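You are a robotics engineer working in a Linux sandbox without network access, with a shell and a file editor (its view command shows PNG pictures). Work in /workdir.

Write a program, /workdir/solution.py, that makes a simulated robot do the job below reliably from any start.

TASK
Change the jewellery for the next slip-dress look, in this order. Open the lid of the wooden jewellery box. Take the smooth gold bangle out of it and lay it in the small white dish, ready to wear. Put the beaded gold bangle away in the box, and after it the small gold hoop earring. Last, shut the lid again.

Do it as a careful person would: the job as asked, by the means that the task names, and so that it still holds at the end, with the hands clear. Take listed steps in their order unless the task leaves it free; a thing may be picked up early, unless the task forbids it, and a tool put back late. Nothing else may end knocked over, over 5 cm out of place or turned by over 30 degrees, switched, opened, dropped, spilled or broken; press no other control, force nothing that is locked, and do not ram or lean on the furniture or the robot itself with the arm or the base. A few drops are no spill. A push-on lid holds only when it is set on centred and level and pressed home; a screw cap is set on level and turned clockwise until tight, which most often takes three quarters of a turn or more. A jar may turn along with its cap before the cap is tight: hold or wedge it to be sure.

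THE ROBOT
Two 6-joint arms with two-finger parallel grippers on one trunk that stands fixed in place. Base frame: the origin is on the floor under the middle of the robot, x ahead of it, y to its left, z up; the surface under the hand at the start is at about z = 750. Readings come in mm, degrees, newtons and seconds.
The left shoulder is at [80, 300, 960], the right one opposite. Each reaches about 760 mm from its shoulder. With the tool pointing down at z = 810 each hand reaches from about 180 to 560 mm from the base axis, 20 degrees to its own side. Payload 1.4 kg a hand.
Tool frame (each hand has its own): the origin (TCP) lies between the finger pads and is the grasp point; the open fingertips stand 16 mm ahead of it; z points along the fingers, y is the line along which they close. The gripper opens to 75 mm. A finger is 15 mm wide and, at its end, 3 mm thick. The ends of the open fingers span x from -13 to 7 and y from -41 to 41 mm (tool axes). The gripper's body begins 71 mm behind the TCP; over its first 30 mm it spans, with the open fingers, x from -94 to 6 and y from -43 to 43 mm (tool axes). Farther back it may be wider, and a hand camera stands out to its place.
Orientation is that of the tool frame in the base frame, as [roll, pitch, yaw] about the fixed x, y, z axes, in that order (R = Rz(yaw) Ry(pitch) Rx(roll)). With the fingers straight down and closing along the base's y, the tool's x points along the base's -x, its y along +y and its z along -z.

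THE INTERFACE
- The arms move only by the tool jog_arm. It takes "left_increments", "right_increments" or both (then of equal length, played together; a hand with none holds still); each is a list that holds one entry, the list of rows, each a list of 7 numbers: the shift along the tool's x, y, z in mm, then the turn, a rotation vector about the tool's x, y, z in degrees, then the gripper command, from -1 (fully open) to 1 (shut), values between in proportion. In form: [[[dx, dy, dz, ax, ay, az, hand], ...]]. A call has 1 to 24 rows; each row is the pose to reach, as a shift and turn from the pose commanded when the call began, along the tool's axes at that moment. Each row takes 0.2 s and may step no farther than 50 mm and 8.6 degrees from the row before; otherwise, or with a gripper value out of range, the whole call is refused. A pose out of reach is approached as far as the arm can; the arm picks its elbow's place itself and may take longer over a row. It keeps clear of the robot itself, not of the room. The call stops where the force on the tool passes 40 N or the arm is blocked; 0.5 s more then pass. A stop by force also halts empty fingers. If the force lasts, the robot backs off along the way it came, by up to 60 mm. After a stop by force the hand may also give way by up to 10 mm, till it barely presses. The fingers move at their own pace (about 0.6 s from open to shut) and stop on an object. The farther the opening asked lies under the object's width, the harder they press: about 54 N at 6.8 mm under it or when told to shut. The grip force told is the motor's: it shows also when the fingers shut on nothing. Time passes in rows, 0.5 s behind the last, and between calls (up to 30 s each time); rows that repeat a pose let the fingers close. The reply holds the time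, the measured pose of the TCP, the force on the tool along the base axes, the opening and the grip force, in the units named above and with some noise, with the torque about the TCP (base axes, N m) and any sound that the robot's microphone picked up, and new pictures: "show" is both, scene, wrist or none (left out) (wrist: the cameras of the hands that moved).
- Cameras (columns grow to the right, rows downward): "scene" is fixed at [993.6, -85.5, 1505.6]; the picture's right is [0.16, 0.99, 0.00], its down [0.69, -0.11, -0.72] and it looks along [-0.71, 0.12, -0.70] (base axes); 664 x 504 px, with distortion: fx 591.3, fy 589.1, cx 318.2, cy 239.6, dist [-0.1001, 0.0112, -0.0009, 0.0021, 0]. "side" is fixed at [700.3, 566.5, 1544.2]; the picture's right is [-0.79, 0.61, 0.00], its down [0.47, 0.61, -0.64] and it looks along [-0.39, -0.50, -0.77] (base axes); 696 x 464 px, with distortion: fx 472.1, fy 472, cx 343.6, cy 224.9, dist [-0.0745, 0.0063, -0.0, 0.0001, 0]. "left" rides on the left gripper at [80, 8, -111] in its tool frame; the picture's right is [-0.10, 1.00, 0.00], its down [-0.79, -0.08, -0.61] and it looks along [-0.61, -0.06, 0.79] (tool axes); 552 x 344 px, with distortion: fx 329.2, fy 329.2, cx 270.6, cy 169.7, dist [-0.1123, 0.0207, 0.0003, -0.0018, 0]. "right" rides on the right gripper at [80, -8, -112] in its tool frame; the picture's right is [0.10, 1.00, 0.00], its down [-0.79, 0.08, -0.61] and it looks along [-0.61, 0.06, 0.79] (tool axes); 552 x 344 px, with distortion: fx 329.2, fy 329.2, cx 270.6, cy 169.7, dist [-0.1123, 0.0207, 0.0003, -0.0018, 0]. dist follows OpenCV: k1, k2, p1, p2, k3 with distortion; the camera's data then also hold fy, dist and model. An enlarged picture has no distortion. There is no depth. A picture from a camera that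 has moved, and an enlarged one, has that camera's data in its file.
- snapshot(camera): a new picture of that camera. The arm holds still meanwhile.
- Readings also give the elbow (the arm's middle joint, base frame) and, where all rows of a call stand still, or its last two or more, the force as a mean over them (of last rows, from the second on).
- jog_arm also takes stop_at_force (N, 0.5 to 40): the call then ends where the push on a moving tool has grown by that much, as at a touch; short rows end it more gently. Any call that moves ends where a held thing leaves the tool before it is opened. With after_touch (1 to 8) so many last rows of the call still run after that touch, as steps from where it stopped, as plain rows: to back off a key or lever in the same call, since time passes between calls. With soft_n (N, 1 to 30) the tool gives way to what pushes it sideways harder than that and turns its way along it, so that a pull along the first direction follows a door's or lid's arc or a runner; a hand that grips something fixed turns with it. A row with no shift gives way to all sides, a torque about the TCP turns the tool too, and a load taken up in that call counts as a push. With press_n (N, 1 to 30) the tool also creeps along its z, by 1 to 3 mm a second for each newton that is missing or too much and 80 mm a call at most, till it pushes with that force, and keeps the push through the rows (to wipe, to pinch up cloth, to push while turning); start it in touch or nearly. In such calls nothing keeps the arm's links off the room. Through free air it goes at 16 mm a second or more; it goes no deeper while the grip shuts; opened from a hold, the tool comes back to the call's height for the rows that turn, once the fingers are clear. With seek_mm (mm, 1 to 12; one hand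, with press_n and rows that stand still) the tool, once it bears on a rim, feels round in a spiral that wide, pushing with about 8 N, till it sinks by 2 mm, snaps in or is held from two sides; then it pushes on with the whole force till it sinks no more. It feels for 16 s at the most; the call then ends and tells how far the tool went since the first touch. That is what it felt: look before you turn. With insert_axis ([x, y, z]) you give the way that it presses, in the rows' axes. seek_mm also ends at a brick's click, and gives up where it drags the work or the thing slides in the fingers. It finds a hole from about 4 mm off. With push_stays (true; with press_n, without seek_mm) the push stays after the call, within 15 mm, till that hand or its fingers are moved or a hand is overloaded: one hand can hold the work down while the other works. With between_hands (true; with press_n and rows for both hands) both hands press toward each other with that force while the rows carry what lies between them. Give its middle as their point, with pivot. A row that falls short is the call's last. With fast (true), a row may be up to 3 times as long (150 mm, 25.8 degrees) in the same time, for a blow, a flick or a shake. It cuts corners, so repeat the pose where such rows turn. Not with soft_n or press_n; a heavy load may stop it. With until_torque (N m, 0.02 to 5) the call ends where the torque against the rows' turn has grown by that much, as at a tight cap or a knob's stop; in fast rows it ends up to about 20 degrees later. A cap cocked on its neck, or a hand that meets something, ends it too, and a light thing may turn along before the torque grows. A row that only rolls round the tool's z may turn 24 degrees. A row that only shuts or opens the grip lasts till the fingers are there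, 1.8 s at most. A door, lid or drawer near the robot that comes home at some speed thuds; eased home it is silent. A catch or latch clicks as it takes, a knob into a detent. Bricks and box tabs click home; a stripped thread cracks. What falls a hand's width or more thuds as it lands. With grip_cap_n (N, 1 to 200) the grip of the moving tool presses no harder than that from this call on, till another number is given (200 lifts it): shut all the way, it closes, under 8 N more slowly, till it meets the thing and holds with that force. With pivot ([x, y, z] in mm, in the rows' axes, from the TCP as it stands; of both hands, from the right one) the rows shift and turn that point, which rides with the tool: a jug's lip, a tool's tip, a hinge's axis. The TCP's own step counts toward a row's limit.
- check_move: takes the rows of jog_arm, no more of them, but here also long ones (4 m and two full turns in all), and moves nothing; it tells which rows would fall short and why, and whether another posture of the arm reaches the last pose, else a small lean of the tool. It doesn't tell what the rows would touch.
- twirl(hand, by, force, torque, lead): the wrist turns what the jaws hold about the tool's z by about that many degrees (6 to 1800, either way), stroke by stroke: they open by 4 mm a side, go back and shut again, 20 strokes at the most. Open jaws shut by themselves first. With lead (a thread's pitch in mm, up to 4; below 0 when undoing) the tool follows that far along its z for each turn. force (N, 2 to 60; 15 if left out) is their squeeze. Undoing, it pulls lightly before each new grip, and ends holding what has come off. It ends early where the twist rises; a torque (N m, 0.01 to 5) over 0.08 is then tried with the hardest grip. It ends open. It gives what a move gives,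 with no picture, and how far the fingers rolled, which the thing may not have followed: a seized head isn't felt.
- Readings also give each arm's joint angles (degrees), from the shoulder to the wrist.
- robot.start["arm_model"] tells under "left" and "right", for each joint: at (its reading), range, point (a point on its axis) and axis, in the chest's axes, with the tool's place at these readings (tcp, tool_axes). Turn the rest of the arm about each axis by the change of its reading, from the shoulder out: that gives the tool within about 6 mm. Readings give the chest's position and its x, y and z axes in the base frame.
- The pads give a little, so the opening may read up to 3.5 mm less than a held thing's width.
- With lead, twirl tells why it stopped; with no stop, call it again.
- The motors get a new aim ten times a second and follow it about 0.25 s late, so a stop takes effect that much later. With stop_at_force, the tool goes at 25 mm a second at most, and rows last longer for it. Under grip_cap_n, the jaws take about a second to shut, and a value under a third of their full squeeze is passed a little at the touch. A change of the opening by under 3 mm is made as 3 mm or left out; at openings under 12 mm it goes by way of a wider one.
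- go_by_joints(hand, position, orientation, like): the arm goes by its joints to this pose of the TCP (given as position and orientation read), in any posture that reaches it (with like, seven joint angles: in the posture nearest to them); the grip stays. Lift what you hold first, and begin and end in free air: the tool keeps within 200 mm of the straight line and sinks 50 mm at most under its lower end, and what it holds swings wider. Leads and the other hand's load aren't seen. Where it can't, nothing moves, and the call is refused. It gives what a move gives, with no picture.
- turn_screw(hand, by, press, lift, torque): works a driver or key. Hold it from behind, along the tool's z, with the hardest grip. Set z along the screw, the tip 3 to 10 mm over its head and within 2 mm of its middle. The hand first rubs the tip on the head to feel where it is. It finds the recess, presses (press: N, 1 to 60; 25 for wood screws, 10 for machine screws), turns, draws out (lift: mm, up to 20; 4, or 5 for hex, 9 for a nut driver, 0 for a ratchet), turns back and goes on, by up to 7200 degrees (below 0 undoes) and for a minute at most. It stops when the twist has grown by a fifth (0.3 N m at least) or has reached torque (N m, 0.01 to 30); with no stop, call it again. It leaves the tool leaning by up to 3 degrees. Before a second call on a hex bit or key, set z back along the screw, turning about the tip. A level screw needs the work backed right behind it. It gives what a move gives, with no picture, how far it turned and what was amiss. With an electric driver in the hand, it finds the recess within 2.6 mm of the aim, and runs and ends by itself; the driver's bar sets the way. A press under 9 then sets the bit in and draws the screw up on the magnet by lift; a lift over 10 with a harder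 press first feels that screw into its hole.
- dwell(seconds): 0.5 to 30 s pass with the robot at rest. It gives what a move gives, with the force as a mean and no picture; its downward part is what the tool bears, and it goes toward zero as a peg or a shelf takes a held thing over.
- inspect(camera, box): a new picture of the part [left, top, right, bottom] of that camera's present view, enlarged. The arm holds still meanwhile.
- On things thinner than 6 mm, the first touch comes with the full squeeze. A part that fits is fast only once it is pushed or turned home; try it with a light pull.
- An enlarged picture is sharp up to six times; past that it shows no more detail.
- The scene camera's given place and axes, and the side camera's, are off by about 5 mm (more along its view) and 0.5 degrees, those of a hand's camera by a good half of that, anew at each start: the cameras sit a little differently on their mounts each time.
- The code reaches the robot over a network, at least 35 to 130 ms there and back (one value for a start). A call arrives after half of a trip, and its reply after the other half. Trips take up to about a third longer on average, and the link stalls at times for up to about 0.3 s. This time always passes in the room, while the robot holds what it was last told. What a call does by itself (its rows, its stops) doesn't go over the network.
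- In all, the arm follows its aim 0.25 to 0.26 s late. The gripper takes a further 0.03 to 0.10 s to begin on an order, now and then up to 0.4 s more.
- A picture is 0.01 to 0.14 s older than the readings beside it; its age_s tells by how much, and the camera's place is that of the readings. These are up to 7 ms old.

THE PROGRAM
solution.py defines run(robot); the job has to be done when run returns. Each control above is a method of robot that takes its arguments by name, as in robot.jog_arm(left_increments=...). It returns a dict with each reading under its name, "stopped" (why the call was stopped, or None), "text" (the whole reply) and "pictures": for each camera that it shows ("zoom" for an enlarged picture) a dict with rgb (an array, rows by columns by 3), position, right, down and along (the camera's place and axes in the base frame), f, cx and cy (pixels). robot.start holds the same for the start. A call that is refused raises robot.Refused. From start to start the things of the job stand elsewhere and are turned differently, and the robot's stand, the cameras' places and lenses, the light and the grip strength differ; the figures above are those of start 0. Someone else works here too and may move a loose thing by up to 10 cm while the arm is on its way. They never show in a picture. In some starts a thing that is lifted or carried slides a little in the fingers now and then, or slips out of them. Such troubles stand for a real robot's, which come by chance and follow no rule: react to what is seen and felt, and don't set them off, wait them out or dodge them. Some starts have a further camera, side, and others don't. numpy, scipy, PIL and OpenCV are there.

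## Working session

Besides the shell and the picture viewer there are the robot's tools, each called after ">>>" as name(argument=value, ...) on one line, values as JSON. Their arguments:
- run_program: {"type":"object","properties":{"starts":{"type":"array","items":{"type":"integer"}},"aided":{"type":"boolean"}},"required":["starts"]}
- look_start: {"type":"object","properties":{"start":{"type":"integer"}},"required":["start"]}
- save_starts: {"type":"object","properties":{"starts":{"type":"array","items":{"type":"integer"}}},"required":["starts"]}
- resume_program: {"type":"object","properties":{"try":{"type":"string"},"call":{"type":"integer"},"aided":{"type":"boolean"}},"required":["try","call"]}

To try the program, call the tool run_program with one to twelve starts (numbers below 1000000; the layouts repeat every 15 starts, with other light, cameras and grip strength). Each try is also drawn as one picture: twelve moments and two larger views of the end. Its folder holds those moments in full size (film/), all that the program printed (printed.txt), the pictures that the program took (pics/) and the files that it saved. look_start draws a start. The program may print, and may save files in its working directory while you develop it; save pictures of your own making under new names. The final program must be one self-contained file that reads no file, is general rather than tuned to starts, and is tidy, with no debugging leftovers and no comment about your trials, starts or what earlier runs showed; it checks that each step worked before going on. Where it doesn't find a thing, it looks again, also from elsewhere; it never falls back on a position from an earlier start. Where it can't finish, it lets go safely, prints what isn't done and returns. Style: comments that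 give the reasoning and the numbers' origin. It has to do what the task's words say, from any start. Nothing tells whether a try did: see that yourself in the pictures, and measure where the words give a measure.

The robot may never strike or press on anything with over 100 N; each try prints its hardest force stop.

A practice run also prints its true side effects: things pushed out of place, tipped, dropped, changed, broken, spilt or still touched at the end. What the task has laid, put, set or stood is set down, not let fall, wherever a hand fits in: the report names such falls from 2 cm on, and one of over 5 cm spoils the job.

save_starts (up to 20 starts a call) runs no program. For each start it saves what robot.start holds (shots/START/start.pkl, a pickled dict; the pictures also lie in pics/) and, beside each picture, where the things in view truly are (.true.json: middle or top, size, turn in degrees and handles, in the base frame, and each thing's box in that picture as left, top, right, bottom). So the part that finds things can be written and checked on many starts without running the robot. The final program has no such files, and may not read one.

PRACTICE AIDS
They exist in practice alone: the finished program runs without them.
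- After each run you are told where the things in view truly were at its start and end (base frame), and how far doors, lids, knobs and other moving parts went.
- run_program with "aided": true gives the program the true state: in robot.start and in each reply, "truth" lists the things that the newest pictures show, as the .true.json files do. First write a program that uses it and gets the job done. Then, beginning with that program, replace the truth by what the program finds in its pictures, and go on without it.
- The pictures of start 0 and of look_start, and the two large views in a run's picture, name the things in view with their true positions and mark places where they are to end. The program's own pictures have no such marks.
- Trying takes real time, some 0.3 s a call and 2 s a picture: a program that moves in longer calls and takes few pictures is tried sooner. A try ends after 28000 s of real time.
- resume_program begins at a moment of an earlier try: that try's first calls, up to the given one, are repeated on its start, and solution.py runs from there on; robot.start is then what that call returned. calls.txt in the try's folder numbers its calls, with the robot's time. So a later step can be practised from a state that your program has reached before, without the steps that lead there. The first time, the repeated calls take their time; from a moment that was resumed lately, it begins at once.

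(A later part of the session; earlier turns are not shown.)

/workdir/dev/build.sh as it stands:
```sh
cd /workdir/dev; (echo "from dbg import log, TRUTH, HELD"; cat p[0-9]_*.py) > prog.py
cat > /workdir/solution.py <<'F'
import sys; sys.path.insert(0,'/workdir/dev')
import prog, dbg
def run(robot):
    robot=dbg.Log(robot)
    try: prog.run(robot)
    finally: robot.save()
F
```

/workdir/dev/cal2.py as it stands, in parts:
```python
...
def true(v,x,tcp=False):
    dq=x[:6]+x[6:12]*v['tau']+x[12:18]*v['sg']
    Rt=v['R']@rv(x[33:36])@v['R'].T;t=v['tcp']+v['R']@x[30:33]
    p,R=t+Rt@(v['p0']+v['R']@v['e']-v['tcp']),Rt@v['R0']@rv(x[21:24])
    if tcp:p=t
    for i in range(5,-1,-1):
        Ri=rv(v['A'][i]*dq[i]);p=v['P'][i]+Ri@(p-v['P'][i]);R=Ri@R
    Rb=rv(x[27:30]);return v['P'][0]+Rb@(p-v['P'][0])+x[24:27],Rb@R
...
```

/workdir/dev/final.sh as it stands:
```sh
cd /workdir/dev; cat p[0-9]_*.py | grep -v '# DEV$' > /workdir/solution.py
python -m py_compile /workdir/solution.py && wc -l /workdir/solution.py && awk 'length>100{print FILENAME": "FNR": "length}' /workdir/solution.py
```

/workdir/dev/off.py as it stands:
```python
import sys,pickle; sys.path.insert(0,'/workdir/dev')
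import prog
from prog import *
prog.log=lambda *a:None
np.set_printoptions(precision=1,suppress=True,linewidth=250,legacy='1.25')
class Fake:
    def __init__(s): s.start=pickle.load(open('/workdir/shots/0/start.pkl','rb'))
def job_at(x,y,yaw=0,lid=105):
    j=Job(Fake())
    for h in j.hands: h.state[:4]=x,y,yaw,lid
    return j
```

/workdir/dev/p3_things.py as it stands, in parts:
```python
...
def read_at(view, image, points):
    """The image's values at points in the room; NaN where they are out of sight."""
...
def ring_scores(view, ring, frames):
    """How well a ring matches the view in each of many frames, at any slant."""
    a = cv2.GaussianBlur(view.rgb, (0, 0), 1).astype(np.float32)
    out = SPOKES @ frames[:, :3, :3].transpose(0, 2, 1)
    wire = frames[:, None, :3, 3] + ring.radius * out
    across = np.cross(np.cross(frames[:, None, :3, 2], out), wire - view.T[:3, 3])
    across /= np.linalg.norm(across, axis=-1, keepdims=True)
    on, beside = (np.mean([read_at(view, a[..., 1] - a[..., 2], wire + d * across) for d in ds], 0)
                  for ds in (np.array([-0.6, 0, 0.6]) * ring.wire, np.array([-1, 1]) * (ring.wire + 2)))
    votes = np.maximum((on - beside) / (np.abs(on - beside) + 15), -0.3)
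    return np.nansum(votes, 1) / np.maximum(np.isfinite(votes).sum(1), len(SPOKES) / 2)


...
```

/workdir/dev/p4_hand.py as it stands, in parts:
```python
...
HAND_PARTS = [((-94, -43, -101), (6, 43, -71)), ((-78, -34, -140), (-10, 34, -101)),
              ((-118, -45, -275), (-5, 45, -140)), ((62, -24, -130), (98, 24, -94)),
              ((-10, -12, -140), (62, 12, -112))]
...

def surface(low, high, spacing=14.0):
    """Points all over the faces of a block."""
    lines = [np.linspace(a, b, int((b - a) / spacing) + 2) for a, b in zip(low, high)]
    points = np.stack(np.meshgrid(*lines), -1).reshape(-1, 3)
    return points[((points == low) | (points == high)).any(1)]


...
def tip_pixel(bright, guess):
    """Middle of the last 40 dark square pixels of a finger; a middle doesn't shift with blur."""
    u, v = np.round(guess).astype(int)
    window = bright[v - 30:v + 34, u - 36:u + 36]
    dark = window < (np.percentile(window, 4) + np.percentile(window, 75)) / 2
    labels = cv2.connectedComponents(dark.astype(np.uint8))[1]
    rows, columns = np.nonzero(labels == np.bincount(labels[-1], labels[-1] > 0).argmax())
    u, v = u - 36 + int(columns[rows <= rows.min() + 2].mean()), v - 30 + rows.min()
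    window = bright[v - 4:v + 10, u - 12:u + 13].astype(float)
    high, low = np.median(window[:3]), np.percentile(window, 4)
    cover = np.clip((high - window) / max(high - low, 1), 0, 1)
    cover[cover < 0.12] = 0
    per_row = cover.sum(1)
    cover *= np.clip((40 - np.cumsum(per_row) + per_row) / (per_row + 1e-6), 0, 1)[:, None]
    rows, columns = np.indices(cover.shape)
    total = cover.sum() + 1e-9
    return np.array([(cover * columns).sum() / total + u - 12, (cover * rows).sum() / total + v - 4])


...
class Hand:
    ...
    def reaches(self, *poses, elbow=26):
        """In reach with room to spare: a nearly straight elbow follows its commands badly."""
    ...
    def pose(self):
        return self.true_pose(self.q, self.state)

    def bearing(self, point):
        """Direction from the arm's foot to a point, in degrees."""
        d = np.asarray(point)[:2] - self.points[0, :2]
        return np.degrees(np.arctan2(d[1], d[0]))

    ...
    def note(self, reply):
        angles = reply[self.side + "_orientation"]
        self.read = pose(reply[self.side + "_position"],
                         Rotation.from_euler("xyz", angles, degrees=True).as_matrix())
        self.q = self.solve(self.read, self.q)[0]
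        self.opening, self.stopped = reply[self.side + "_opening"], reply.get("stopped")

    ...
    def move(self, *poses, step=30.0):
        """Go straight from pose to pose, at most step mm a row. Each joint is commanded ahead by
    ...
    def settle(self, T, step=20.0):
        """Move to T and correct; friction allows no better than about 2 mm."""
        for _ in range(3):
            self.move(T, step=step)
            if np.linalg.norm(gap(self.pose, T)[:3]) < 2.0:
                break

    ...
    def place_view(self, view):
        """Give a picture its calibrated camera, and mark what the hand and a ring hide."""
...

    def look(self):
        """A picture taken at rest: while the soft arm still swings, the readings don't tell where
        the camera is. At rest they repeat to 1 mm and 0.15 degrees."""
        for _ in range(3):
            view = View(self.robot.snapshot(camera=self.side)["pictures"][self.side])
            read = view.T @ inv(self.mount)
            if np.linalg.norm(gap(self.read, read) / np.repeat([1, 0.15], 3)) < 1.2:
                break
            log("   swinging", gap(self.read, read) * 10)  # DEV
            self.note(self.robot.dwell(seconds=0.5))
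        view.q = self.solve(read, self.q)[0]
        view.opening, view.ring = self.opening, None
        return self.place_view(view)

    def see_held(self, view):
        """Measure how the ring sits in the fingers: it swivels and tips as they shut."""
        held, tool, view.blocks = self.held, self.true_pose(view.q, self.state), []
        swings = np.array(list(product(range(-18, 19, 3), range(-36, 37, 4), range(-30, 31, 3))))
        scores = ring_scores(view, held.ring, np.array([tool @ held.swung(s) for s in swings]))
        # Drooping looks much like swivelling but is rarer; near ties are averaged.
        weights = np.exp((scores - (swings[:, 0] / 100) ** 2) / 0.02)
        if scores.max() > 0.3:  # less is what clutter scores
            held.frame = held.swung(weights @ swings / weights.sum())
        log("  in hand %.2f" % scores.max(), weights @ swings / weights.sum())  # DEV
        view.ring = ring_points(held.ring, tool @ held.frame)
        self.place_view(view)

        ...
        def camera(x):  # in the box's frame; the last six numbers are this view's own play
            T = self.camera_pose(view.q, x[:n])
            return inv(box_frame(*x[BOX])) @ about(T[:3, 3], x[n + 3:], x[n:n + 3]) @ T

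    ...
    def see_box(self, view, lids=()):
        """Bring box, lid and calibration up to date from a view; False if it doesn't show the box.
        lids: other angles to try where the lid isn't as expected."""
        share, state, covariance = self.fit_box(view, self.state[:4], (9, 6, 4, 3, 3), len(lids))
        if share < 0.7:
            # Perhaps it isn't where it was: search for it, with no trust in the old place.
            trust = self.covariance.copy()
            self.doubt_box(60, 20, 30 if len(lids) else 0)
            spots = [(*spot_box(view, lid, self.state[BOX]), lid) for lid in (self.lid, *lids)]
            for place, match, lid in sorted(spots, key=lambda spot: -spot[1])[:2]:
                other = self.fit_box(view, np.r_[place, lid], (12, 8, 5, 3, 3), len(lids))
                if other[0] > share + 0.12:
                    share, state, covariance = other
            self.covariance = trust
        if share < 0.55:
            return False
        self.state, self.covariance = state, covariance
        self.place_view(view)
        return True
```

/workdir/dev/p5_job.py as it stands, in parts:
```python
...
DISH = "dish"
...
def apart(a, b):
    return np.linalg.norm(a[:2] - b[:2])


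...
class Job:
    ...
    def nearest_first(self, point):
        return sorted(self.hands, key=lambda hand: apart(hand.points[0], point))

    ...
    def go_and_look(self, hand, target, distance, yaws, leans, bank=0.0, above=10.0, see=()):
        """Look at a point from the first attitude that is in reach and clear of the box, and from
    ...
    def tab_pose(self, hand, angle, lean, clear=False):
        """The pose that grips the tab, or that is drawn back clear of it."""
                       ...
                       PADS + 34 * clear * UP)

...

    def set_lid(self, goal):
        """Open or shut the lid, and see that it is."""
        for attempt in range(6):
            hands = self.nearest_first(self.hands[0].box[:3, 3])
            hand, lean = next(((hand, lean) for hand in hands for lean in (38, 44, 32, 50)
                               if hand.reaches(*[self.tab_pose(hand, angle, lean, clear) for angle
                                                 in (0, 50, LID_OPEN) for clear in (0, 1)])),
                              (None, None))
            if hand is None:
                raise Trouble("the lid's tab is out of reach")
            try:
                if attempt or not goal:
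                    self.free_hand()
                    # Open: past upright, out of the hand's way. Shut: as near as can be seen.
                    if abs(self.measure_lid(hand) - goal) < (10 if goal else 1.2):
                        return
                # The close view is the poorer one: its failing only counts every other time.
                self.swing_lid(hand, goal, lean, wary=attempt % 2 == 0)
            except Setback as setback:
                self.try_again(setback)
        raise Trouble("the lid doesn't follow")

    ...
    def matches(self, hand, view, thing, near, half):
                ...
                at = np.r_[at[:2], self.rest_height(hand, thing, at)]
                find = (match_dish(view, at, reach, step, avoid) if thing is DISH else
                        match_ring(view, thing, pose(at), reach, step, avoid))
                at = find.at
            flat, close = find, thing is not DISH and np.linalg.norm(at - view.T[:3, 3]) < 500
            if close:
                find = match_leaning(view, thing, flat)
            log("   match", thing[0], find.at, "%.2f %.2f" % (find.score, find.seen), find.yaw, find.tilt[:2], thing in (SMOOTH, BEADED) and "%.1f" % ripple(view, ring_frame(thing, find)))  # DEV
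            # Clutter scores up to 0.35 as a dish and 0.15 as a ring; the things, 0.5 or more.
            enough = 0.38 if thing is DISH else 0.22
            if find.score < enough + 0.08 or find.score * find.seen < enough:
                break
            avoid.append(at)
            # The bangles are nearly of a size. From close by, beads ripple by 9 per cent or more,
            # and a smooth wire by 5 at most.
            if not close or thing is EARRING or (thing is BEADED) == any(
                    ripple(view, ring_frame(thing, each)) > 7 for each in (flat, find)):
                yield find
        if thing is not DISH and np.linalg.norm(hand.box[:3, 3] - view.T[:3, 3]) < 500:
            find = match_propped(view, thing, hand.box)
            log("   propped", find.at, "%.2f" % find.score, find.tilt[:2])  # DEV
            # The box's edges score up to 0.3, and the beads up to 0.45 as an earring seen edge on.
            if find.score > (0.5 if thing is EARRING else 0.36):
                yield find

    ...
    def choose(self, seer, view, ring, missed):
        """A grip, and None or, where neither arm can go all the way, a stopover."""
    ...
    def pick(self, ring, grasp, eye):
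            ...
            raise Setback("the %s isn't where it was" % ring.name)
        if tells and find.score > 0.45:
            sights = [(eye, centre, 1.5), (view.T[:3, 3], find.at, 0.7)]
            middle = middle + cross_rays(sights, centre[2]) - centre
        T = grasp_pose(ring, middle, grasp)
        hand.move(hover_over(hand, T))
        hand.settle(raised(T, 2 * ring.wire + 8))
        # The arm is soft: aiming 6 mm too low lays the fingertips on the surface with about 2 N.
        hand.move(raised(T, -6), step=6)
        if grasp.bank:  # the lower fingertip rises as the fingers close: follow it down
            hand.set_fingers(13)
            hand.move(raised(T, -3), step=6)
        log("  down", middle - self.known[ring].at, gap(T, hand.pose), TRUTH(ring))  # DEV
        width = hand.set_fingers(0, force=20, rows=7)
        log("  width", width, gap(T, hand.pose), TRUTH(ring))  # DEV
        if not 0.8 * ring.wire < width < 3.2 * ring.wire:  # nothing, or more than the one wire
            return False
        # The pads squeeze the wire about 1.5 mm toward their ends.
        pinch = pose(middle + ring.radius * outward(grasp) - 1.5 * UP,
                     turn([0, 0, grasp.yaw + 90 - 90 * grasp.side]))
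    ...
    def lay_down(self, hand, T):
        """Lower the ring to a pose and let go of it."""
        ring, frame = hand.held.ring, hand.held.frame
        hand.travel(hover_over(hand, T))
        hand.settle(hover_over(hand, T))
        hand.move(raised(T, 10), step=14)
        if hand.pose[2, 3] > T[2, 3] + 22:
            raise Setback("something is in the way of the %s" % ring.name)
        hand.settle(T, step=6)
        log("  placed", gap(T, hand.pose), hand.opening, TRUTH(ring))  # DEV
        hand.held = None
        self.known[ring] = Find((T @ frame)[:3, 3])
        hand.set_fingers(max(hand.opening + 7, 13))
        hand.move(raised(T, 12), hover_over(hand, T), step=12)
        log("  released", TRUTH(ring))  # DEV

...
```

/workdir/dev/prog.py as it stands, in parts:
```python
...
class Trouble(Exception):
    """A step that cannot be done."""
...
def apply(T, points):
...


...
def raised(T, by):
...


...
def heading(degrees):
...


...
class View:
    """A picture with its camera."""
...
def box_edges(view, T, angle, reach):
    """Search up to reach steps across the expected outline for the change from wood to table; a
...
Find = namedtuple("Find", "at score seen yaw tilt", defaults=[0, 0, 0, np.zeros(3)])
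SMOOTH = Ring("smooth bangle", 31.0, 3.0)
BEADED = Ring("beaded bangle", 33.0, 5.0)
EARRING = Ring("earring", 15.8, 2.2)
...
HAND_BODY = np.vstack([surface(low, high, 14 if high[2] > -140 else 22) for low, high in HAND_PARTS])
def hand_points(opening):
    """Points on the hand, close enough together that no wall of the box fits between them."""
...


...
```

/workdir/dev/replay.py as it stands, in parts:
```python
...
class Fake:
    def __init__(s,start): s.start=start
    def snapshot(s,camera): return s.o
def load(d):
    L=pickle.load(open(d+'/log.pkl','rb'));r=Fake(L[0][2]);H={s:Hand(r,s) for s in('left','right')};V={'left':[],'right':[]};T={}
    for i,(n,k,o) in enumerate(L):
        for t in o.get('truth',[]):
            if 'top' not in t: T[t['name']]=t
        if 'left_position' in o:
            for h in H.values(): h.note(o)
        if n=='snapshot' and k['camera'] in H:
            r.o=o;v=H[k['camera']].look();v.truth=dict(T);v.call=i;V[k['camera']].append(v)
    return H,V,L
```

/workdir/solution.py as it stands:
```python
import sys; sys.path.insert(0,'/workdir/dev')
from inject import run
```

```bash
cd /workdir && cat > /tmp/r7.py <<'E'
import sys,pickle,numpy as np
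np.set_printoptions(precision=1,suppress=True,linewidth=200,legacy='1.25')
L=pickle.load(open('/workdir/runs/030_start43/log.pkl','rb'))
for i in [138,139,140,141,142,165,166,167,168]:
    n,k,o=L[i]
    if n!='jog_arm': continue
    t=[t for t in o.get('truth',[]) if 'beaded' in t['name'] and 'top' not in t]
    print(i,np.array(o['left_position']),np.array(o['left_orientation']),np.array(o['left_contact_force']),np.array(o['left_joint angles']),t and (t[0]['centre'],t[0]['tilt']))
print(np.array(L[141][1]['left_increments'][0]));print(np.array(L[168][1]['left_increments'][0]));print(L[141][2]['text'][:300])
E
python /tmp/r7.py; ls runs/030_start43/film
```

```text
138 [469.3 -66.4 846.7] [-179.9   21.4  170.9] [-6.3  6.4 -1.2] [ 42.9  64.2   0.   36.6  61.1 101.6  32. ] ([477.0, -34.0, 832.0], 1)
139 [467.2 -66.5 841.6] [180.   20.6 170.8] [-6.4  6.7  0. ] [ 43.   64.9   0.   36.2  61.5 101.3  32. ] ([475.0, -34.0, 827.0], 0)
140 [466.6 -68.9 784.9] [179.8  20.4 170.8] [-0.2 -0.1  1.7] [ 43.2  67.6   0.   43.9  51.6 101.4  32.4] ([475.0, -34.0, 771.0], 0)
141 [467.5 -68.7 776.5] [-179.9   20.7  170.9] [-0.1  0.2  0.3] [ 43.2  67.6   0.   45.8  49.1 101.4  32.3] ([476.0, -35.0, 762.0], 0)
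142 [465.4 -65.7 832.8] [179.6  20.1 170.8] [-1.3  1.9 -1.9] [ 43.1  65.3   0.   37.3  60.6 101.4  32.3] ([473.0, -33.0, 818.0], 1)
165 [465.9 -69.2 841.1] [179.9  20.7 170.3] [-6.3  5.2 -0.9] [ 43.4  65.3   0.   35.6  61.6 101.4  32. ] ([476.0, -38.0, 827.0], 1)
166 [464.5 -68.1 785.8] [-179.9   20.4  170.4] [ 0.7 -0.2  1.8] [ 43.3  66.3   0.   46.3  50.2 101.1  32. ] ([475.0, -36.0, 771.0], 0)
167 [463.2 -68.3 776.1] [179.7  20.3 170.2] [-1.   0.5  2.5] [ 43.5  67.1   0.   47.   49.  101.4  32. ] ([474.0, -35.0, 762.0], 1)
168 [465.5 -69.9 775.8] [179.9  20.7 170.3] [ 1.9 -1.3  2.6] [ 43.4  67.5   0.   46.2  48.9 101.4  32. ] ([476.0, -37.0, 762.0], 1)
[[ 0.5  0.5  3.6  0.1 -0.3  0.1  1. ]
 [ 1.7  1.2  8.1  0.2 -0.5  0.2  1. ]
 [ 1.7  1.2  8.1  0.2 -0.5  0.2  1. ]]
[[-1.8 -0.9  1.1  0.2 -0.4 -0.2  1. ]
 [-1.8 -0.9  1.1  0.2 -0.4 -0.2  1. ]]
time: 215.5
left_position: [467.5, -68.7, 776.5]
left_orientation: [-179.9, 20.7, 170.9]
left_contact_force: [-0.1, 0.2, 0.3]
left_wrist_torque: [-0.05, -0.04, 0.01]
left_opening: 9.9
left_finger_force: 23.7
left_joint angles: [43.2, 67.6, 0.0, 45.8, 49.1, 101.4, 32.3]
left_elbow: [253.1, 118.9, 106
00_0s.png
01_16s.png
02_42s.png
03_59s.png
04_82s.png
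05_108s.png
06_129s.png
07_166s.png
08_211s.png
09_249s.png
10_315s.png
11_382s.png
```

```bash
cd /workdir && python - <<'E'
p='dev/p4_hand.py';s=open(p).read()
a=s.index('    def look(self):');b=s.index('    def see_held')
s=s[:a]+'''    def look(self):
        """A picture taken at rest: while the soft arm still swings, the readings don't tell where
        the camera is."""
        self.note(self.robot.dwell(seconds=0.5))
        view = View(self.robot.snapshot(camera=self.side)["pictures"][self.side])
        view.q, view.opening, view.ring = self.q, self.opening, None
        return self.place_view(view)

'''+s[b:]
open(p,'w').write(s)
p='dev/p5_job.py';s=open(p).read()
s=s.replace('''        hand.settle(T, step=6)
        log("  placed"''','''        try:
            hand.settle(T, step=4)
        except Setback:  # a stop this low only means that the ring has touched down
            if not hand.held or hand.pose[2, 3] > T[2, 3] + 6:
                raise
        log("  placed"''')
s=s.replace("hand.move(raised(T, -6), step=6)","hand.move(raised(T, -6), step=4)").replace("hand.move(raised(T, -3), step=6)","hand.move(raised(T, -3), step=4)")
open(p,'w').write(s)
p='dev/replay.py';s=open(p).read()
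s=s.replace("    def snapshot(s,camera): return s.o\n","    def snapshot(s,camera): return s.o\n    def dwell(s,seconds): return s.last\n").replace("            for h in H.values(): h.note(o)","            r.last=o\n            for h in H.values(): h.note(o)")
open(p,'w').write(s)
E
sh dev/build.sh
cat > dev/t_feas.py <<'E'
from off import *
import json,glob,time
rng=np.random.default_rng(int(sys.argv[1]))
lay=[]
for s in range(15):
    T={}
    for f in glob.glob('/workdir/shots/%d/pics/*.true.json'%s)+glob.glob('/workdir/shots/%d/*.true.json'%s):
        d=json.load(open(f));d=d if isinstance(d,list) else d.get('things',d)
        for t in d:
            if 'top' not in t: T[t['name']]=t
    lay.append(T)
prog.is_bare=lambda *a:True
for it in range(int(sys.argv[2])):
    T=lay[rng.integers(15)];P={k:np.array(T[n]['centre'],float) for k,n in dict(box='jewellery box',d='trinket dish',b='beaded bangle',e='hoop earring').items()}
    size=dict(d=52,b=38,e=18)
    while True:
        k=rng.choice(list(P));Q={n:v.copy() for n,v in P.items()};Q[k]+=rng.uniform(50,100)*heading(rng.uniform(0,360))
        if Q[k][0]<P['box'][0]-215+(60 if k=='box' else size[k]): continue
        ok=all(np.linalg.norm(np.maximum(np.abs(Q[n]-Q['box'])[:2]-[70,85],0))>size[n]+10 for n in size) and all(apart(Q[a],Q[b])>size[a]+size[b]+10 for a,b in(('d','b'),('d','e'),('b','e')))
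        if ok: break
    j=job_at(*Q['box'][:2],rng.uniform(-20,20)*(k=='box'));j.fixed_views=lambda:[]
    j.known={DISH:Find(np.r_[Q['d'][:2],767]),BEADED:Find(np.r_[Q['b'][:2],755]),EARRING:Find(np.r_[Q['e'][:2],752.2],yaw=rng.uniform(0,360)),SMOOTH:Find(apply(j.hands[0].box,[0,0,9]))}
    res=[]
    if k=='box':
        res.append(('tab',any(h.reaches(*[j.tab_pose(h,a,l,c) for a in(0,50,105) for c in(0,1)]) for h in j.hands for l in(38,44,32,50))))
    for ring in dict(box=(SMOOTH,BEADED,EARRING),d=(SMOOTH,),b=(BEADED,),e=(EARRING,))[k]:
        h=j.nearest_first(j.known[ring].at)[0];g,spot=j.choose(h,None,ring,[])
        res.append((ring.name[0],'NONE' if g is None else (g.hand.side[0],g.lean,g.bank,None if spot is None else spot[:2].round().tolist())))
    print(k,'box',Q['box'][:2].round(),Q[k][:2].round(),res,flush=True)
E
cd dev; ls ../shots/0 ../shots/0/pics | head -20; (timeout 560 python t_feas.py 1 70 > /tmp/f1.txt 2>&1 &  timeout 560 python t_feas.py 2 70 > /tmp/f2.txt 2>&1; wait); cat /tmp/f1.txt /tmp/f2.txt | wc -l; cat /tmp/f1.txt /tmp/f2.txt | grep -v "^[dbe] .*, 0, None))\]$" | grep "NONE\|False\|\[[0-9.]*, \|Error\|, -\?9,\|, -\?18," | cut -c1-200
```

```text
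../shots/0:
pics
start.pkl

../shots/0/pics:
000_left.json
000_left.png
000_left.true.json
000_right.json
000_right.png
000_right.true.json
000_scene.json
000_scene.png
000_scene.true.json
000_side.json
000_side.png
000_side.true.json
140
box box [ 553. -101.] [ 553. -101.] [('tab', True), ('s', ('r', 25, 0, None)), ('b', ('l', 25, 18, None)), ('e', ('r', 10, 9, None))]
e box [480. -60.] [ 543. -206.] [('e', ('r', 0, 9, None))]
box box [558. -87.] [558. -87.] [('tab', True), ('s', ('r', 25, 0, None)), ('b', ('l', 35, -9, None)), ('e', ('r', 10, 0, None))]
box box [559. -36.] [559. -36.] [('tab', False), ('s', ('r', 35, 0, None)), ('b', ('l', 30, 0, None)), ('e', ('r', 30, -9, None))]
box box [547. -71.] [547. -71.] [('tab', True), ('s', ('r', 25, 0, None)), ('b', ('l', 25, -9, None)), ('e', ('r', 10, 0, None))]
box box [538. -89.] [538. -89.] [('tab', True), ('s', ('r', 20, 0, None)), ('b', ('l', 25, -9, None)), ('e', ('r', 10, 0, None))]
e box [480. -60.] [ 586. -100.] [('e', 'NONE')]
box box [560. -66.] [560. -66.] [('tab', True), ('s', ('r', 25, 0, None)), ('b', ('l', 30, 9, None)), ('e', ('r', 10, 0, None))]
box box [564. -31.] [564. -31.] [('tab', False), ('s', ('r', 25, 0, None)), ('b', ('l', 35, 0, None)), ('e', ('r', 10, 0, None))]
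box box [568. -79.] [568. -79.] [('tab', True), ('s', ('r', 25, 0, None)), ('b', ('l', 25, -18, None)), ('e', ('r', 10, 9, None))]
```

```bash
cd /workdir/dev && cat > /tmp/f3.py <<'E'
import sys;sys.path.insert(0,'/workdir/dev')
from off import *
for leans,elbow in (((38,44,32,50),26),((38,44,32,50,58),26),((38,44,32,50,58,66),26),((38,44,32,50,58),15)):
  print(leans,elbow)
  for x in (330,360,400,520,540,560,580):
    row=''
    for y in range(-210,91,30):
        j=job_at(x,y,0,0)
        ok=[l for h in j.nearest_first([x,y]) for l in leans if h.reaches(*[j.tab_pose(h,a,l,c) for a in(0,50,105) for c in(0,1)],elbow=elbow)]
        row+=' %3s'%(ok[0] if ok else '.')
    print(x,row)
j=job_at(560,-30,0,0);h=j.hands[1]
for l in (38,50,58,66): print(l,apply(j.tab_pose(h,0,l),HAND_BODY)[:,2].min(),apply(j.tab_pose(h,0,l,True),hand_points(55))[:,2].min())
E
python /tmp/f3.py
```

```text
(38, 44, 32, 50) 26
330    .   .  50  32  38  38  38  38  38  38  38
360    .   .  32  38  38  38  38  38  38  38  38
400    .  32  38  38  38  38  38  38  38  38  38
520   38  38  38  38  38  44  44  50  44  44  38
540   38  38  38  38  44  44  50   .  50  44  44
560   38  44  44  44  50  50   .   .   .  50  50
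580   44  44  50  50  50   .   .   .   .   .  50
(38, 44, 32, 50, 58) 26
330    .  58  50  32  38  38  38  38  38  38  38
360    .  58  32  38  38  38  38  38  38  38  38
400    .  32  38  38  38  38  38  38  38  38  38
520   38  38  38  38  38  44  44  50  44  44  38
540   38  38  38  38  44  44  50  58  50  44  44
560   38  44  44  44  50  50  58  58  58  50  50
580   44  44  50  50  50  58  58   .  58  58  50
(38, 44, 32, 50, 58, 66) 26
330   66  58  50  32  38  38  38  38  38  38  38
360    .  58  32  38  38  38  38  38  38  38  38
400    .  32  38  38  38  38  38  38  38  38  38
520   38  38  38  38  38  44  44  50  44  44  38
540   38  38  38  38  44  44  50  58  50  44  44
560   38  44  44  44  50  50  58  58  58  50  50
580   44  44  50  50  50  58  58  66  58  58  50
(38, 44, 32, 50, 58) 15
330    .  32  38  38  38  38  38  38  38  38  38
360   32  38  38  38  38  38  38  38  38  38  38
400   38  38  38  38  38  38  38  38  38  38  38
520   38  38  38  38  38  44  44  50  44  44  38
540   38  38  38  38  44  44  50  50  50  44  44
560   38  38  44  44  44  50  58  58  58  50  44
580   44  44  44  50  50  58  58   .  58  58  50
38 827.021966022117 823.7740044779666
50 797.1863880345458 818.8106184653147
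58 777.3808574173132 795.3981124012421
66 758.0934381316267 771.9224839962039
```

```bash
cd /workdir && python - <<'E'
p='dev/p5_job.py';s=open(p).read()
a=s.index('    def set_lid(self, goal):');b=s.index('            try:\n                if attempt or not goal:')
s=s[:a]+'''    def lid_hand(self):
        """An arm and a lean that reach the tab all the way round, best with a well bent elbow."""
        hands = self.nearest_first(self.hands[0].box[:3, 3])
        for elbow, hand, lean in product((26, 15), hands, (38, 44, 32, 50, 58)):
            if hand.reaches(*[self.tab_pose(hand, angle, lean, clear)
                              for angle, clear in product((0, 50, LID_OPEN), (0, 1))], elbow=elbow):
                return hand, lean
        raise Trouble("the lid's tab is out of reach")

    def set_lid(self, goal):
        """Open or shut the lid, and see that it is."""
        for attempt in range(6):
            hand, lean = self.lid_hand()
'''+s[b:]
open(p,'w').write(s)
E
sh dev/final.sh; awk 'length>100{print FNR": "$0}' solution.py; sed -n '/def set_lid/,/doesn.t follow/p' solution.py
```

```text
1545 /workdir/solution.py
/workdir/solution.py: 414: 104
/workdir/solution.py: 521: 101
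/workdir/solution.py: 548: 101
/workdir/solution.py: 610: 102
/workdir/solution.py: 758: 103
/workdir/solution.py: 841: 101
/workdir/solution.py: 1262: 102
/workdir/solution.py: 1378: 102
414:                   for ds in (np.array([-0.6, 0, 0.6]) * ring.wire, np.array([-1, 1]) * (ring.wire + 2)))
521: HAND_BODY = np.vstack([surface(low, high, 14 if high[2] > -140 else 22) for low, high in HAND_PARTS])
548:     return np.array([(cover * columns).sum() / total + u - 12, (cover * rows).sum() / total + v - 4])
610:             J = np.hstack([np.radians(np.cross(axes, now[:3, 3] - points)), axes]).T * weight[:, None]
758:                     return self.move(*[P for cost, P in ((first, A), (last, B)) if cost], T, step=step)
841:             points, swings, pixels, normals, found, counts = box_edges(view, camera(x), angle, reach)
1262:                                  lambda grasp, more=more: more / 5) for more in range(0, most + 1, 5)]
1378:             view = self.go_and_look(hand, target, distance + farther, [there.yaw, hand.bearing(goal)],
    def set_lid(self, goal):
        """Open or shut the lid, and see that it is."""
        for attempt in range(6):
            hand, lean = self.lid_hand()
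            try:
                if attempt or not goal:
                    self.free_hand()
                    # Open: past upright, out of the hand's way. Shut: as near as can be seen.
                    if abs(self.measure_lid(hand) - goal) < (10 if goal else 1.2):
                        return
                # The close view is the poorer one: its failing only counts every other time.
                self.swing_lid(hand, goal, lean, wary=attempt % 2 == 0)
            except Setback as setback:
                self.try_again(setback)
        raise Trouble("the lid doesn't follow")
```

```bash
cd /workdir && python - <<'E'
def sub(p,*pairs):
    s=open(p).read()
    for a,b in pairs:
        assert s.count(a)==1,(p,a)
        s=s.replace(a,b)
    open(p,'w').write(s)
sub('dev/p3_things.py',
('''    on, beside = (np.mean([read_at(view, a[..., 1] - a[..., 2], wire + d * across) for d in ds], 0)
                  for ds in (np.array([-0.6, 0, 0.6]) * ring.wire, np.array([-1, 1]) * (ring.wire + 2)))
''','''    on, beside = (np.mean([read_at(view, a[..., 1] - a[..., 2], wire + d * across) for d in ds], 0)
                  for ds in (np.array([-0.6, 0, 0.6]) * ring.wire, (-ring.wire - 2, ring.wire + 2)))
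'''))
sub('dev/p4_hand.py',
('''HAND_BODY = np.vstack([surface(low, high, 14 if high[2] > -140 else 22) for low, high in HAND_PARTS])
''','''HAND_BODY = np.vstack([surface(low, high, 14 if high[2] > -140 else 22)
                       for low, high in HAND_PARTS])
'''),
('def surface(low, high, spacing=14.0):','def surface(low, high, spacing):'),
('''    rows, columns = np.indices(cover.shape)
    total = cover.sum() + 1e-9
    return np.array([(cover * columns).sum() / total + u - 12, (cover * rows).sum() / total + v - 4])
''','''    middle = (cover * np.indices(cover.shape)).sum((1, 2)) / (cover.sum() + 1e-9)
    return middle[::-1] + (u - 12, v - 4)
'''),
('''            J = np.hstack([np.radians(np.cross(axes, now[:3, 3] - points)), axes]).T * weight[:, None]
''','''            J = (np.hstack([np.radians(np.cross(axes, now[:3, 3] - points)), axes]) * weight).T
'''),
('''                    return self.move(*[P for cost, P in ((first, A), (last, B)) if cost], T, step=step)
''','''                    detour = [P for cost, P in ((first, A), (last, B)) if cost]
                    return self.move(*detour, T, step=step)
'''),
('''            points, swings, pixels, normals, found, counts = box_edges(view, camera(x), angle, reach)
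''','''            edges = box_edges(view, camera(x), angle, reach)
            points, swings, pixels, normals, found, counts = edges
'''))
sub('dev/p5_job.py',
('''                                 lambda grasp, more=more: more / 5) for more in range(0, most + 1, 5)]
''','''                                 lambda grasp, more=more: more / 5)
                   for more in range(0, most + 1, 5)]
'''),
('''            view = self.go_and_look(hand, target, distance + farther, [there.yaw, hand.bearing(goal)],
                                    range(there.lean, there.lean + 31, 5), there.bank, above=13)
''','''            yaws, leans = [there.yaw, hand.bearing(goal)], range(there.lean, there.lean + 31, 5)
            view = self.go_and_look(hand, target, distance + farther, yaws, leans, there.bank, 13)
'''),
('''            # Clutter scores up to 0.35 as a dish and 0.15 as a ring; the things, 0.5 or more.
''','''            # A score is about the share of the outline that is there. Any pale edge may supply a
            # third of a rim; stray gold is rarer.
'''),
('''            # The bangles are nearly of a size. From close by, beads ripple by 9 per cent or more,
            # and a smooth wire by 5 at most.
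''','''            # The bangles are nearly of a size. From close by, the dark gaps between beads make a
            # ripple of 10 per cent or more; grain and glints on a smooth wire make half of that.
'''),
('''            # The box's edges score up to 0.3, and the beads up to 0.45 as an earring seen edge on.
''','''            # An edge of the box may pass for a third of a steep ring, and a row of beads for
            # nearly half of an earring.
'''))
sub('dev/p4_hand.py',('''        if scores.max() > 0.3:  # less is what clutter scores
''','''        if scores.max() > 0.3:  # with less of its outline in sight, trust the grip instead
'''))
E
sh dev/final.sh; grep -n -i "trial\|start\b\|starts\|run\b\|runs\|debug\|log(" solution.py | cut -c1-140
python - <<'E'
import ast,collections
src=open('/workdir/solution.py').read();t=ast.parse(src)
names=collections.Counter([n.id for n in ast.walk(t) if isinstance(n,ast.Name) and isinstance(n.ctx,ast.Load)]+[n.attr for n in ast.walk(t) if isinstance(n,ast.Attribute) and isinstance(n.ctx,ast.Load)])
defs=[n.name for n in ast.walk(t) if isinstance(n,(ast.FunctionDef,ast.ClassDef))]+[n.id for n in ast.walk(t) if isinstance(n,ast.Name) and isinstance(n.ctx,ast.Store)]+[n.attr for n in ast.walk(t) if isinstance(n,ast.Attribute) and isinstance(n.ctx,ast.Store)]+[a.asname or a.name for n in ast.walk(t) if isinstance(n,(ast.Import,ast.ImportFrom)) for a in n.names]
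print(sorted({d for d in defs if not names[d]}))
for f in ast.walk(t):
    if isinstance(f,ast.FunctionDef):
        ld={n.id for n in ast.walk(f) if isinstance(n,ast.Name) and isinstance(n.ctx,ast.Load)}
        st={n.id for n in ast.walk(f) if isinstance(n,ast.Name) and isinstance(n.ctx,ast.Store)}|{a.arg for a in f.args.args}
        u=st-ld-{'_','self'}
        if u: print(f.name,u)
E
```

```text
1550 /workdir/solution.py
298:    start = np.array(max(grid, key=match), float)
299:    fit = minimize(lambda place: -match(place), start, method="Nelder-Mead",
300:                   options={"initial_simplex": start + np.vstack([np.zeros(3), 12 * np.eye(3)]),
440:    light = 100 * np.log(read_at(view, view.rgb.mean(-1) + 20, circles))
454:    grid, light = flatten(view, 100 * np.log(a.mean(-1)), plane, size, step)  # in per cent
472:    a = 100 * np.log(cv2.GaussianBlur(view.rgb, (0, 0), 1.2).astype(np.float32) + 20)  # per cent
489:# edge runs straight at x = 6, so its end is the lowest point of a hand that leans forward.
568:        model = robot.start["arm_model"][side]
570:        chest = pose(robot.start["chest position"],
571:                     nearest_rotation(np.transpose(robot.start["chest axes"])))
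582:        self.note(robot.start)
584:        self.mount = inv(self.read) @ View(robot.start["pictures"][side]).T
590:        """The motion of the last link from its place at the start, and the joints' axes."""
827:    def fit_box(self, view, start, reaches, both):
839:        x = np.r_[start, prior[4:]]
957:        self.cameras = [name for name in ("scene", "side") if name in robot.start["pictures"]]
1534:def run(robot):
['_', '__init__', 'run']
see_box {'match'}
```

```bash
cd /workdir && sed -i 's/for place, match, lid in sorted(spots/for place, _, lid in sorted(spots/' dev/p4_hand.py && sh dev/build.sh && cat dev/summ.py
```

```text
import sys,pickle,glob,numpy as np,os
np.set_printoptions(precision=0,suppress=True,legacy='1.25')
N=['plain bangle','beaded bangle','hoop earring','trinket dish','jewellery box']
for d in sorted(glob.glob('/workdir/runs/'+sys.argv[1]+'*')):
    if not os.path.exists(d+'/log.pkl'): print(d,'no log');continue
    L=pickle.load(open(d+'/log.pkl','rb'));last={};ev=[]
    for i,(n,k,o) in enumerate(L):
        for t in o.get('truth',[]):
            if 'top' in t or t['name'] not in N: continue
            c=np.array(t['centre']);p=last.get(t['name']);last[t['name']]=c
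            near=any(np.linalg.norm(c-np.array(o.get(s+'_position',[0,0,0])))<75 and o[s+'_opening']<18 for s in('left','right'))
            if p is not None and np.linalg.norm(c-p)>15 and (not near or t['name'] in N[3:]): ev.append('[%d] %s %s->%s'%(i,t['name'],p,c))
    print(d[14:],len(L),'%.0fs'%L[-1][2].get('time',0),'; '.join(ev))
    for l in open(d+'/log.txt'):
        if any(w in l for w in('SLIP','STOP','SETBACK','TROUBLE','box False','SCENARIO')): print('    ',l.strip()[:190])
```

>>> run_program(starts=[52,53,58,54], aided=true)

```text
start 52: the program ran to its end; ended at 345 s after 212 calls; force stops 0; side effects: none; picture: runs/031_start52/film.png
truly, at the start (base frame, mm): jewellery box lid middle [479.0, -60.0, 804.0], turned to -0.0 degrees (shut 0.0, open 105.0); trinket dish top [522.0, 150.0, 754.0], turned 154.0 degrees; beaded bangle middle [445.0, 343.0, 755.0], turned -54.0 degrees; hoop earring middle [589.0, -160.0, 752.0], turned 29.0 degrees; notebook cover middle [440.0, -423.0, 757.0], turned to 0.0 degrees (shut 178.0, open 0.0); trinket dish middle [522.0, 150.0, 759.0], turned 154.0 degrees; green pen middle [463.0, -514.0, 763.0], turned -1.0 degrees; jewellery box middle [480.0, -60.0, 775.0], turned 0.0 degrees; open notebook middle [440.0, -575.0, 755.0], turned 0.0 degrees; scented candle middle [718.0, 297.0, 806.0], turned -40.0 degrees; soft leather tie belt middle [757.0, -362.0, 768.0], its own corners [[744.0, -378.0, 779.0], [769.0, -347.0, 776.0], [762.0, -343.0, 754.0], [737.0, -373.0, 754.0]], 8% lying open; scented candle middle [762.0, 392.0, 806.0], turned 0.0 degrees; round tray middle [775.0, 338.0, 757.0], turned 0.0 degrees; spiral notepad middle [713.0, 84.0, 754.0], turned -55.0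 degrees; scented candle middle [815.0, 318.0, 800.0], turned -75.0 degrees
truly, at the end (base frame, mm): jewellery box lid middle [487.0, -56.0, 804.0], turned to -0.0 degrees (shut 0.0, open 105.0); plain bangle middle [518.0, 149.0, 759.0], turned 3.0 degrees; trinket dish top [522.0, 148.0, 754.0], turned 154.0 degrees; beaded bangle middle [480.0, -32.0, 761.0], turned -74.0 degrees; jewellery box top [488.0, -56.0, 756.0], turned 1.0 degrees; hoop earring middle [481.0, -104.0, 758.0], turned 102.0 degrees; notebook cover middle [440.0, -423.0, 757.0], turned to 0.0 degrees (shut 178.0, open 0.0); ribbon marker middle [305.0, -496.0, 733.0]; trinket dish middle [522.0, 148.0, 759.0], turned 154.0 degrees; green pen middle [463.0, -514.0, 763.0], turned -1.0 degrees; jewellery box middle [488.0, -56.0, 775.0], turned 1.0 degrees; open notebook middle [440.0, -575.0, 755.0], turned 0.0 degrees; scented candle middle [718.0, 297.0, 806.0], turned -40.0 degrees; scented candle middle [762.0, 392.0, 806.0], turned 0.0 degrees
truly, parts that move: jewellery box lid turns from 0 (shut) to 105 (open) degrees: -0 at the start, -0 to 103.6 on the way, -0 at the end; notebook cover turns from 178 (shut) to 0 (open) degrees: 0 at the start, 0 to 0 on the way, 0 at the end

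start 53: the program ran to its end; ended at 407 s after 241 calls; force stops 0; side effects: none; picture: runs/031_start53/film.png
truly, at the start (base frame, mm): jewellery box lid middle [479.0, -10.0, 804.0], turned to -0.0 degrees (shut 0.0, open 105.0); trinket dish top [407.0, 155.0, 754.0], turned -149.0 degrees; beaded bangle middle [565.0, 342.0, 755.0], turned -55.0 degrees; hoop earring middle [589.0, -186.0, 752.0], turned 22.0 degrees; notebook cover middle [440.0, -373.0, 757.0], turned to 0.0 degrees (shut 178.0, open 0.0); trinket dish middle [407.0, 155.0, 759.0], turned -149.0 degrees; green pen middle [463.0, -464.0, 763.0], turned -1.0 degrees; ribbon marker middle [305.0, -446.0, 733.0]; open notebook middle [440.0, -525.0, 755.0], turned 0.0 degrees; jewellery box middle [480.0, -10.0, 775.0], turned 0.0 degrees; scented candle middle [718.0, 347.0, 806.0], turned -40.0 degrees; soft leather tie belt middle [757.0, -312.0, 768.0], its own corners [[744.0, -328.0, 779.0], [769.0, -297.0, 776.0], [762.0, -293.0, 754.0], [737.0, -323.0, 754.0]], 8% lying open; spiral notepad middle [713.0, 134.0, 754.0], turned -55.0 degrees; scented candle middle [762.0, 442.0, 806.0], turned 0.0 degrees; round tray middle [775.0, 388.0, 757.0], turned 0.0 degrees; scented candle middle [815.0, 368.0, 800.0], turned -75.0 degrees
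truly, at the end (base frame, mm): jewellery box lid middle [485.0, -8.0, 804.0], turned to -0.0 degrees (shut 0.0, open 105.0); plain bangle middle [404.0, 157.0, 759.0], turned -1.0 degrees; trinket dish top [407.0, 155.0, 754.0], turned -149.0 degrees; beaded bangle middle [480.0, 14.0, 761.0], turned -69.0 degrees; jewellery box top [486.0, -8.0, 756.0], turned 2.0 degrees; hoop earring middle [477.0, -51.0, 758.0], turned -156.0 degrees; notebook cover middle [440.0, -373.0, 757.0], turned to 0.0 degrees (shut 178.0, open 0.0); ribbon marker middle [305.0, -446.0, 733.0]; trinket dish middle [407.0, 155.0, 759.0], turned -149.0 degrees; green pen middle [463.0, -464.0, 763.0], turned -1.0 degrees; open notebook middle [440.0, -525.0, 755.0], turned 0.0 degrees; jewellery box middle [486.0, -8.0, 775.0], turned 2.0 degrees; scented candle middle [718.0, 347.0, 806.0], turned -40.0 degrees; soft leather tie belt middle [757.0, -312.0, 768.0], its own corners [[744.0, -328.0, 779.0], [769.0, -297.0, 776.0], [762.0, -293.0, 754.0], [737.0, -323.0, 754.0]], 8% lying open
truly, parts that move: jewellery box lid turns from 0 (shut) to 105 (open) degrees: -0 at the start, -0 to 105 on the way, -0 at the end; notebook cover turns from 178 (shut) to 0 (open) degrees: 0 at the start, 0 to 0 on the way, 0 at the end
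Trying again: the right arm was stopped: the ring has slipped out

start 58: the program ran to its end; ended at 284 s after 170 calls; force stops 0; side effects: none; picture: runs/031_start58/film.png
truly, at the start (base frame, mm): jewellery box lid middle [479.0, -60.0, 804.0], turned to -0.0 degrees (shut 0.0, open 105.0); trinket dish top [513.0, 130.0, 754.0], turned 6.0 degrees; beaded bangle middle [341.0, 330.0, 755.0], turned -20.0 degrees; hoop earring middle [597.0, -218.0, 752.0], turned -63.0 degrees; notebook cover middle [440.0, -423.0, 757.0], turned to 0.0 degrees (shut 178.0, open 0.0); trinket dish middle [513.0, 130.0, 759.0], turned 6.0 degrees; green pen middle [463.0, -514.0, 763.0], turned -1.0 degrees; jewellery box middle [480.0, -60.0, 775.0], turned 0.0 degrees; open notebook middle [440.0, -575.0, 755.0], turned 0.0 degrees; scented candle middle [718.0, 297.0, 806.0], turned -40.0 degrees; soft leather tie belt middle [757.0, -362.0, 768.0], its own corners [[744.0, -378.0, 779.0], [769.0, -347.0, 776.0], [762.0, -343.0, 754.0], [737.0, -373.0, 754.0]], 8% lying open; scented candle middle [762.0, 392.0, 806.0], turned 0.0 degrees; round tray middle [775.0, 338.0, 757.0], turned 0.0 degrees; spiral notepad middle [713.0, 84.0, 754.0], turned -55.0 degrees; scented candle middle [815.0, 318.0, 800.0], turned -75.0 degrees
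truly, at the end (base frame, mm): jewellery box lid middle [480.0, -58.0, 804.0], turned to -0.0 degrees (shut 0.0, open 105.0); plain bangle middle [508.0, 127.0, 759.0], turned 1.0 degrees; trinket dish top [512.0, 127.0, 754.0], turned 6.0 degrees; beaded bangle middle [471.0, -33.0, 761.0], turned -32.0 degrees; jewellery box top [481.0, -58.0, 756.0], turned 0.0 degrees; hoop earring middle [470.0, -100.0, 758.0], turned -95.0 degrees; notebook cover middle [440.0, -423.0, 757.0], turned to 0.0 degrees (shut 178.0, open 0.0); ribbon marker middle [305.0, -496.0, 733.0]; trinket dish middle [512.0, 127.0, 759.0], turned 6.0 degrees; green pen middle [463.0, -514.0, 763.0], turned -1.0 degrees; jewellery box middle [481.0, -58.0, 775.0], turned 0.0 degrees; open notebook middle [440.0, -575.0, 755.0], turned 0.0 degrees; scented candle middle [718.0, 297.0, 806.0], turned -40.0 degrees
truly, parts that move: jewellery box lid turns from 0 (shut) to 105 (open) degrees: -0 at the start, -0 to 105 on the way, -0 at the end; notebook cover turns from 178 (shut) to 0 (open) degrees: 0 at the start, 0 to 0 on the way, 0 at the end

start 54: the program ran to its end; ended at 283 s after 173 calls; force stops 0; side effects: none; picture: runs/031_start54/film.png
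truly, at the start (base frame, mm): jewellery box lid middle [479.0, -60.0, 804.0], turned to -0.0 degrees (shut 0.0, open 105.0); trinket dish top [396.0, 135.0, 754.0], turned -134.0 degrees; beaded bangle middle [446.0, 346.0, 755.0], turned 146.0 degrees; hoop earring middle [499.0, -218.0, 752.0], turned 155.0 degrees; notebook cover middle [440.0, -423.0, 757.0], turned to 0.0 degrees (shut 178.0, open 0.0); trinket dish middle [396.0, 135.0, 759.0], turned -134.0 degrees; green pen middle [463.0, -514.0, 763.0], turned -1.0 degrees; ribbon marker middle [305.0, -496.0, 733.0]; jewellery box middle [480.0, -60.0, 775.0], turned 0.0 degrees; open notebook middle [440.0, -575.0, 755.0], turned 0.0 degrees; scented candle middle [718.0, 297.0, 806.0], turned -40.0 degrees; soft leather tie belt middle [757.0, -362.0, 768.0], its own corners [[744.0, -378.0, 779.0], [769.0, -347.0, 776.0], [762.0, -343.0, 754.0], [737.0, -373.0, 754.0]], 8% lying open; scented candle middle [762.0, 392.0, 806.0], turned 0.0 degrees; round tray middle [775.0, 338.0, 757.0], turned 0.0 degrees; spiral notepad middle [713.0, 84.0, 754.0], turned -55.0 degrees; scented candle middle [815.0, 318.0, 800.0], turned -75.0 degrees
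truly, at the end (base frame, mm): jewellery box lid middle [480.0, -59.0, 804.0], turned to -0.0 degrees (shut 0.0, open 105.0); plain bangle middle [393.0, 134.0, 759.0], turned -1.0 degrees; trinket dish top [396.0, 135.0, 754.0], turned -134.0 degrees; beaded bangle middle [474.0, -38.0, 761.0], turned 136.0 degrees; jewellery box top [482.0, -59.0, 756.0], turned 2.0 degrees; hoop earring middle [475.0, -106.0, 758.0], turned -107.0 degrees; notebook cover middle [440.0, -423.0, 757.0], turned to 0.0 degrees (shut 178.0, open 0.0); trinket dish middle [396.0, 135.0, 759.0], turned -134.0 degrees; ribbon marker middle [305.0, -496.0, 733.0]; green pen middle [463.0, -514.0, 763.0], turned -1.0 degrees; jewellery box middle [482.0, -59.0, 775.0], turned 2.0 degrees; open notebook middle [440.0, -575.0, 755.0], turned 0.0 degrees; scented candle middle [718.0, 297.0, 806.0], turned -40.0 degrees
truly, parts that move: jewellery box lid turns from 0 (shut) to 105 (open) degrees: -0 at the start, -0 to 105 on the way, -0 at the end; notebook cover turns from 178 (shut) to 0 (open) degrees: 0 at the start, 0 to 0 on the way, 0 at the end
```

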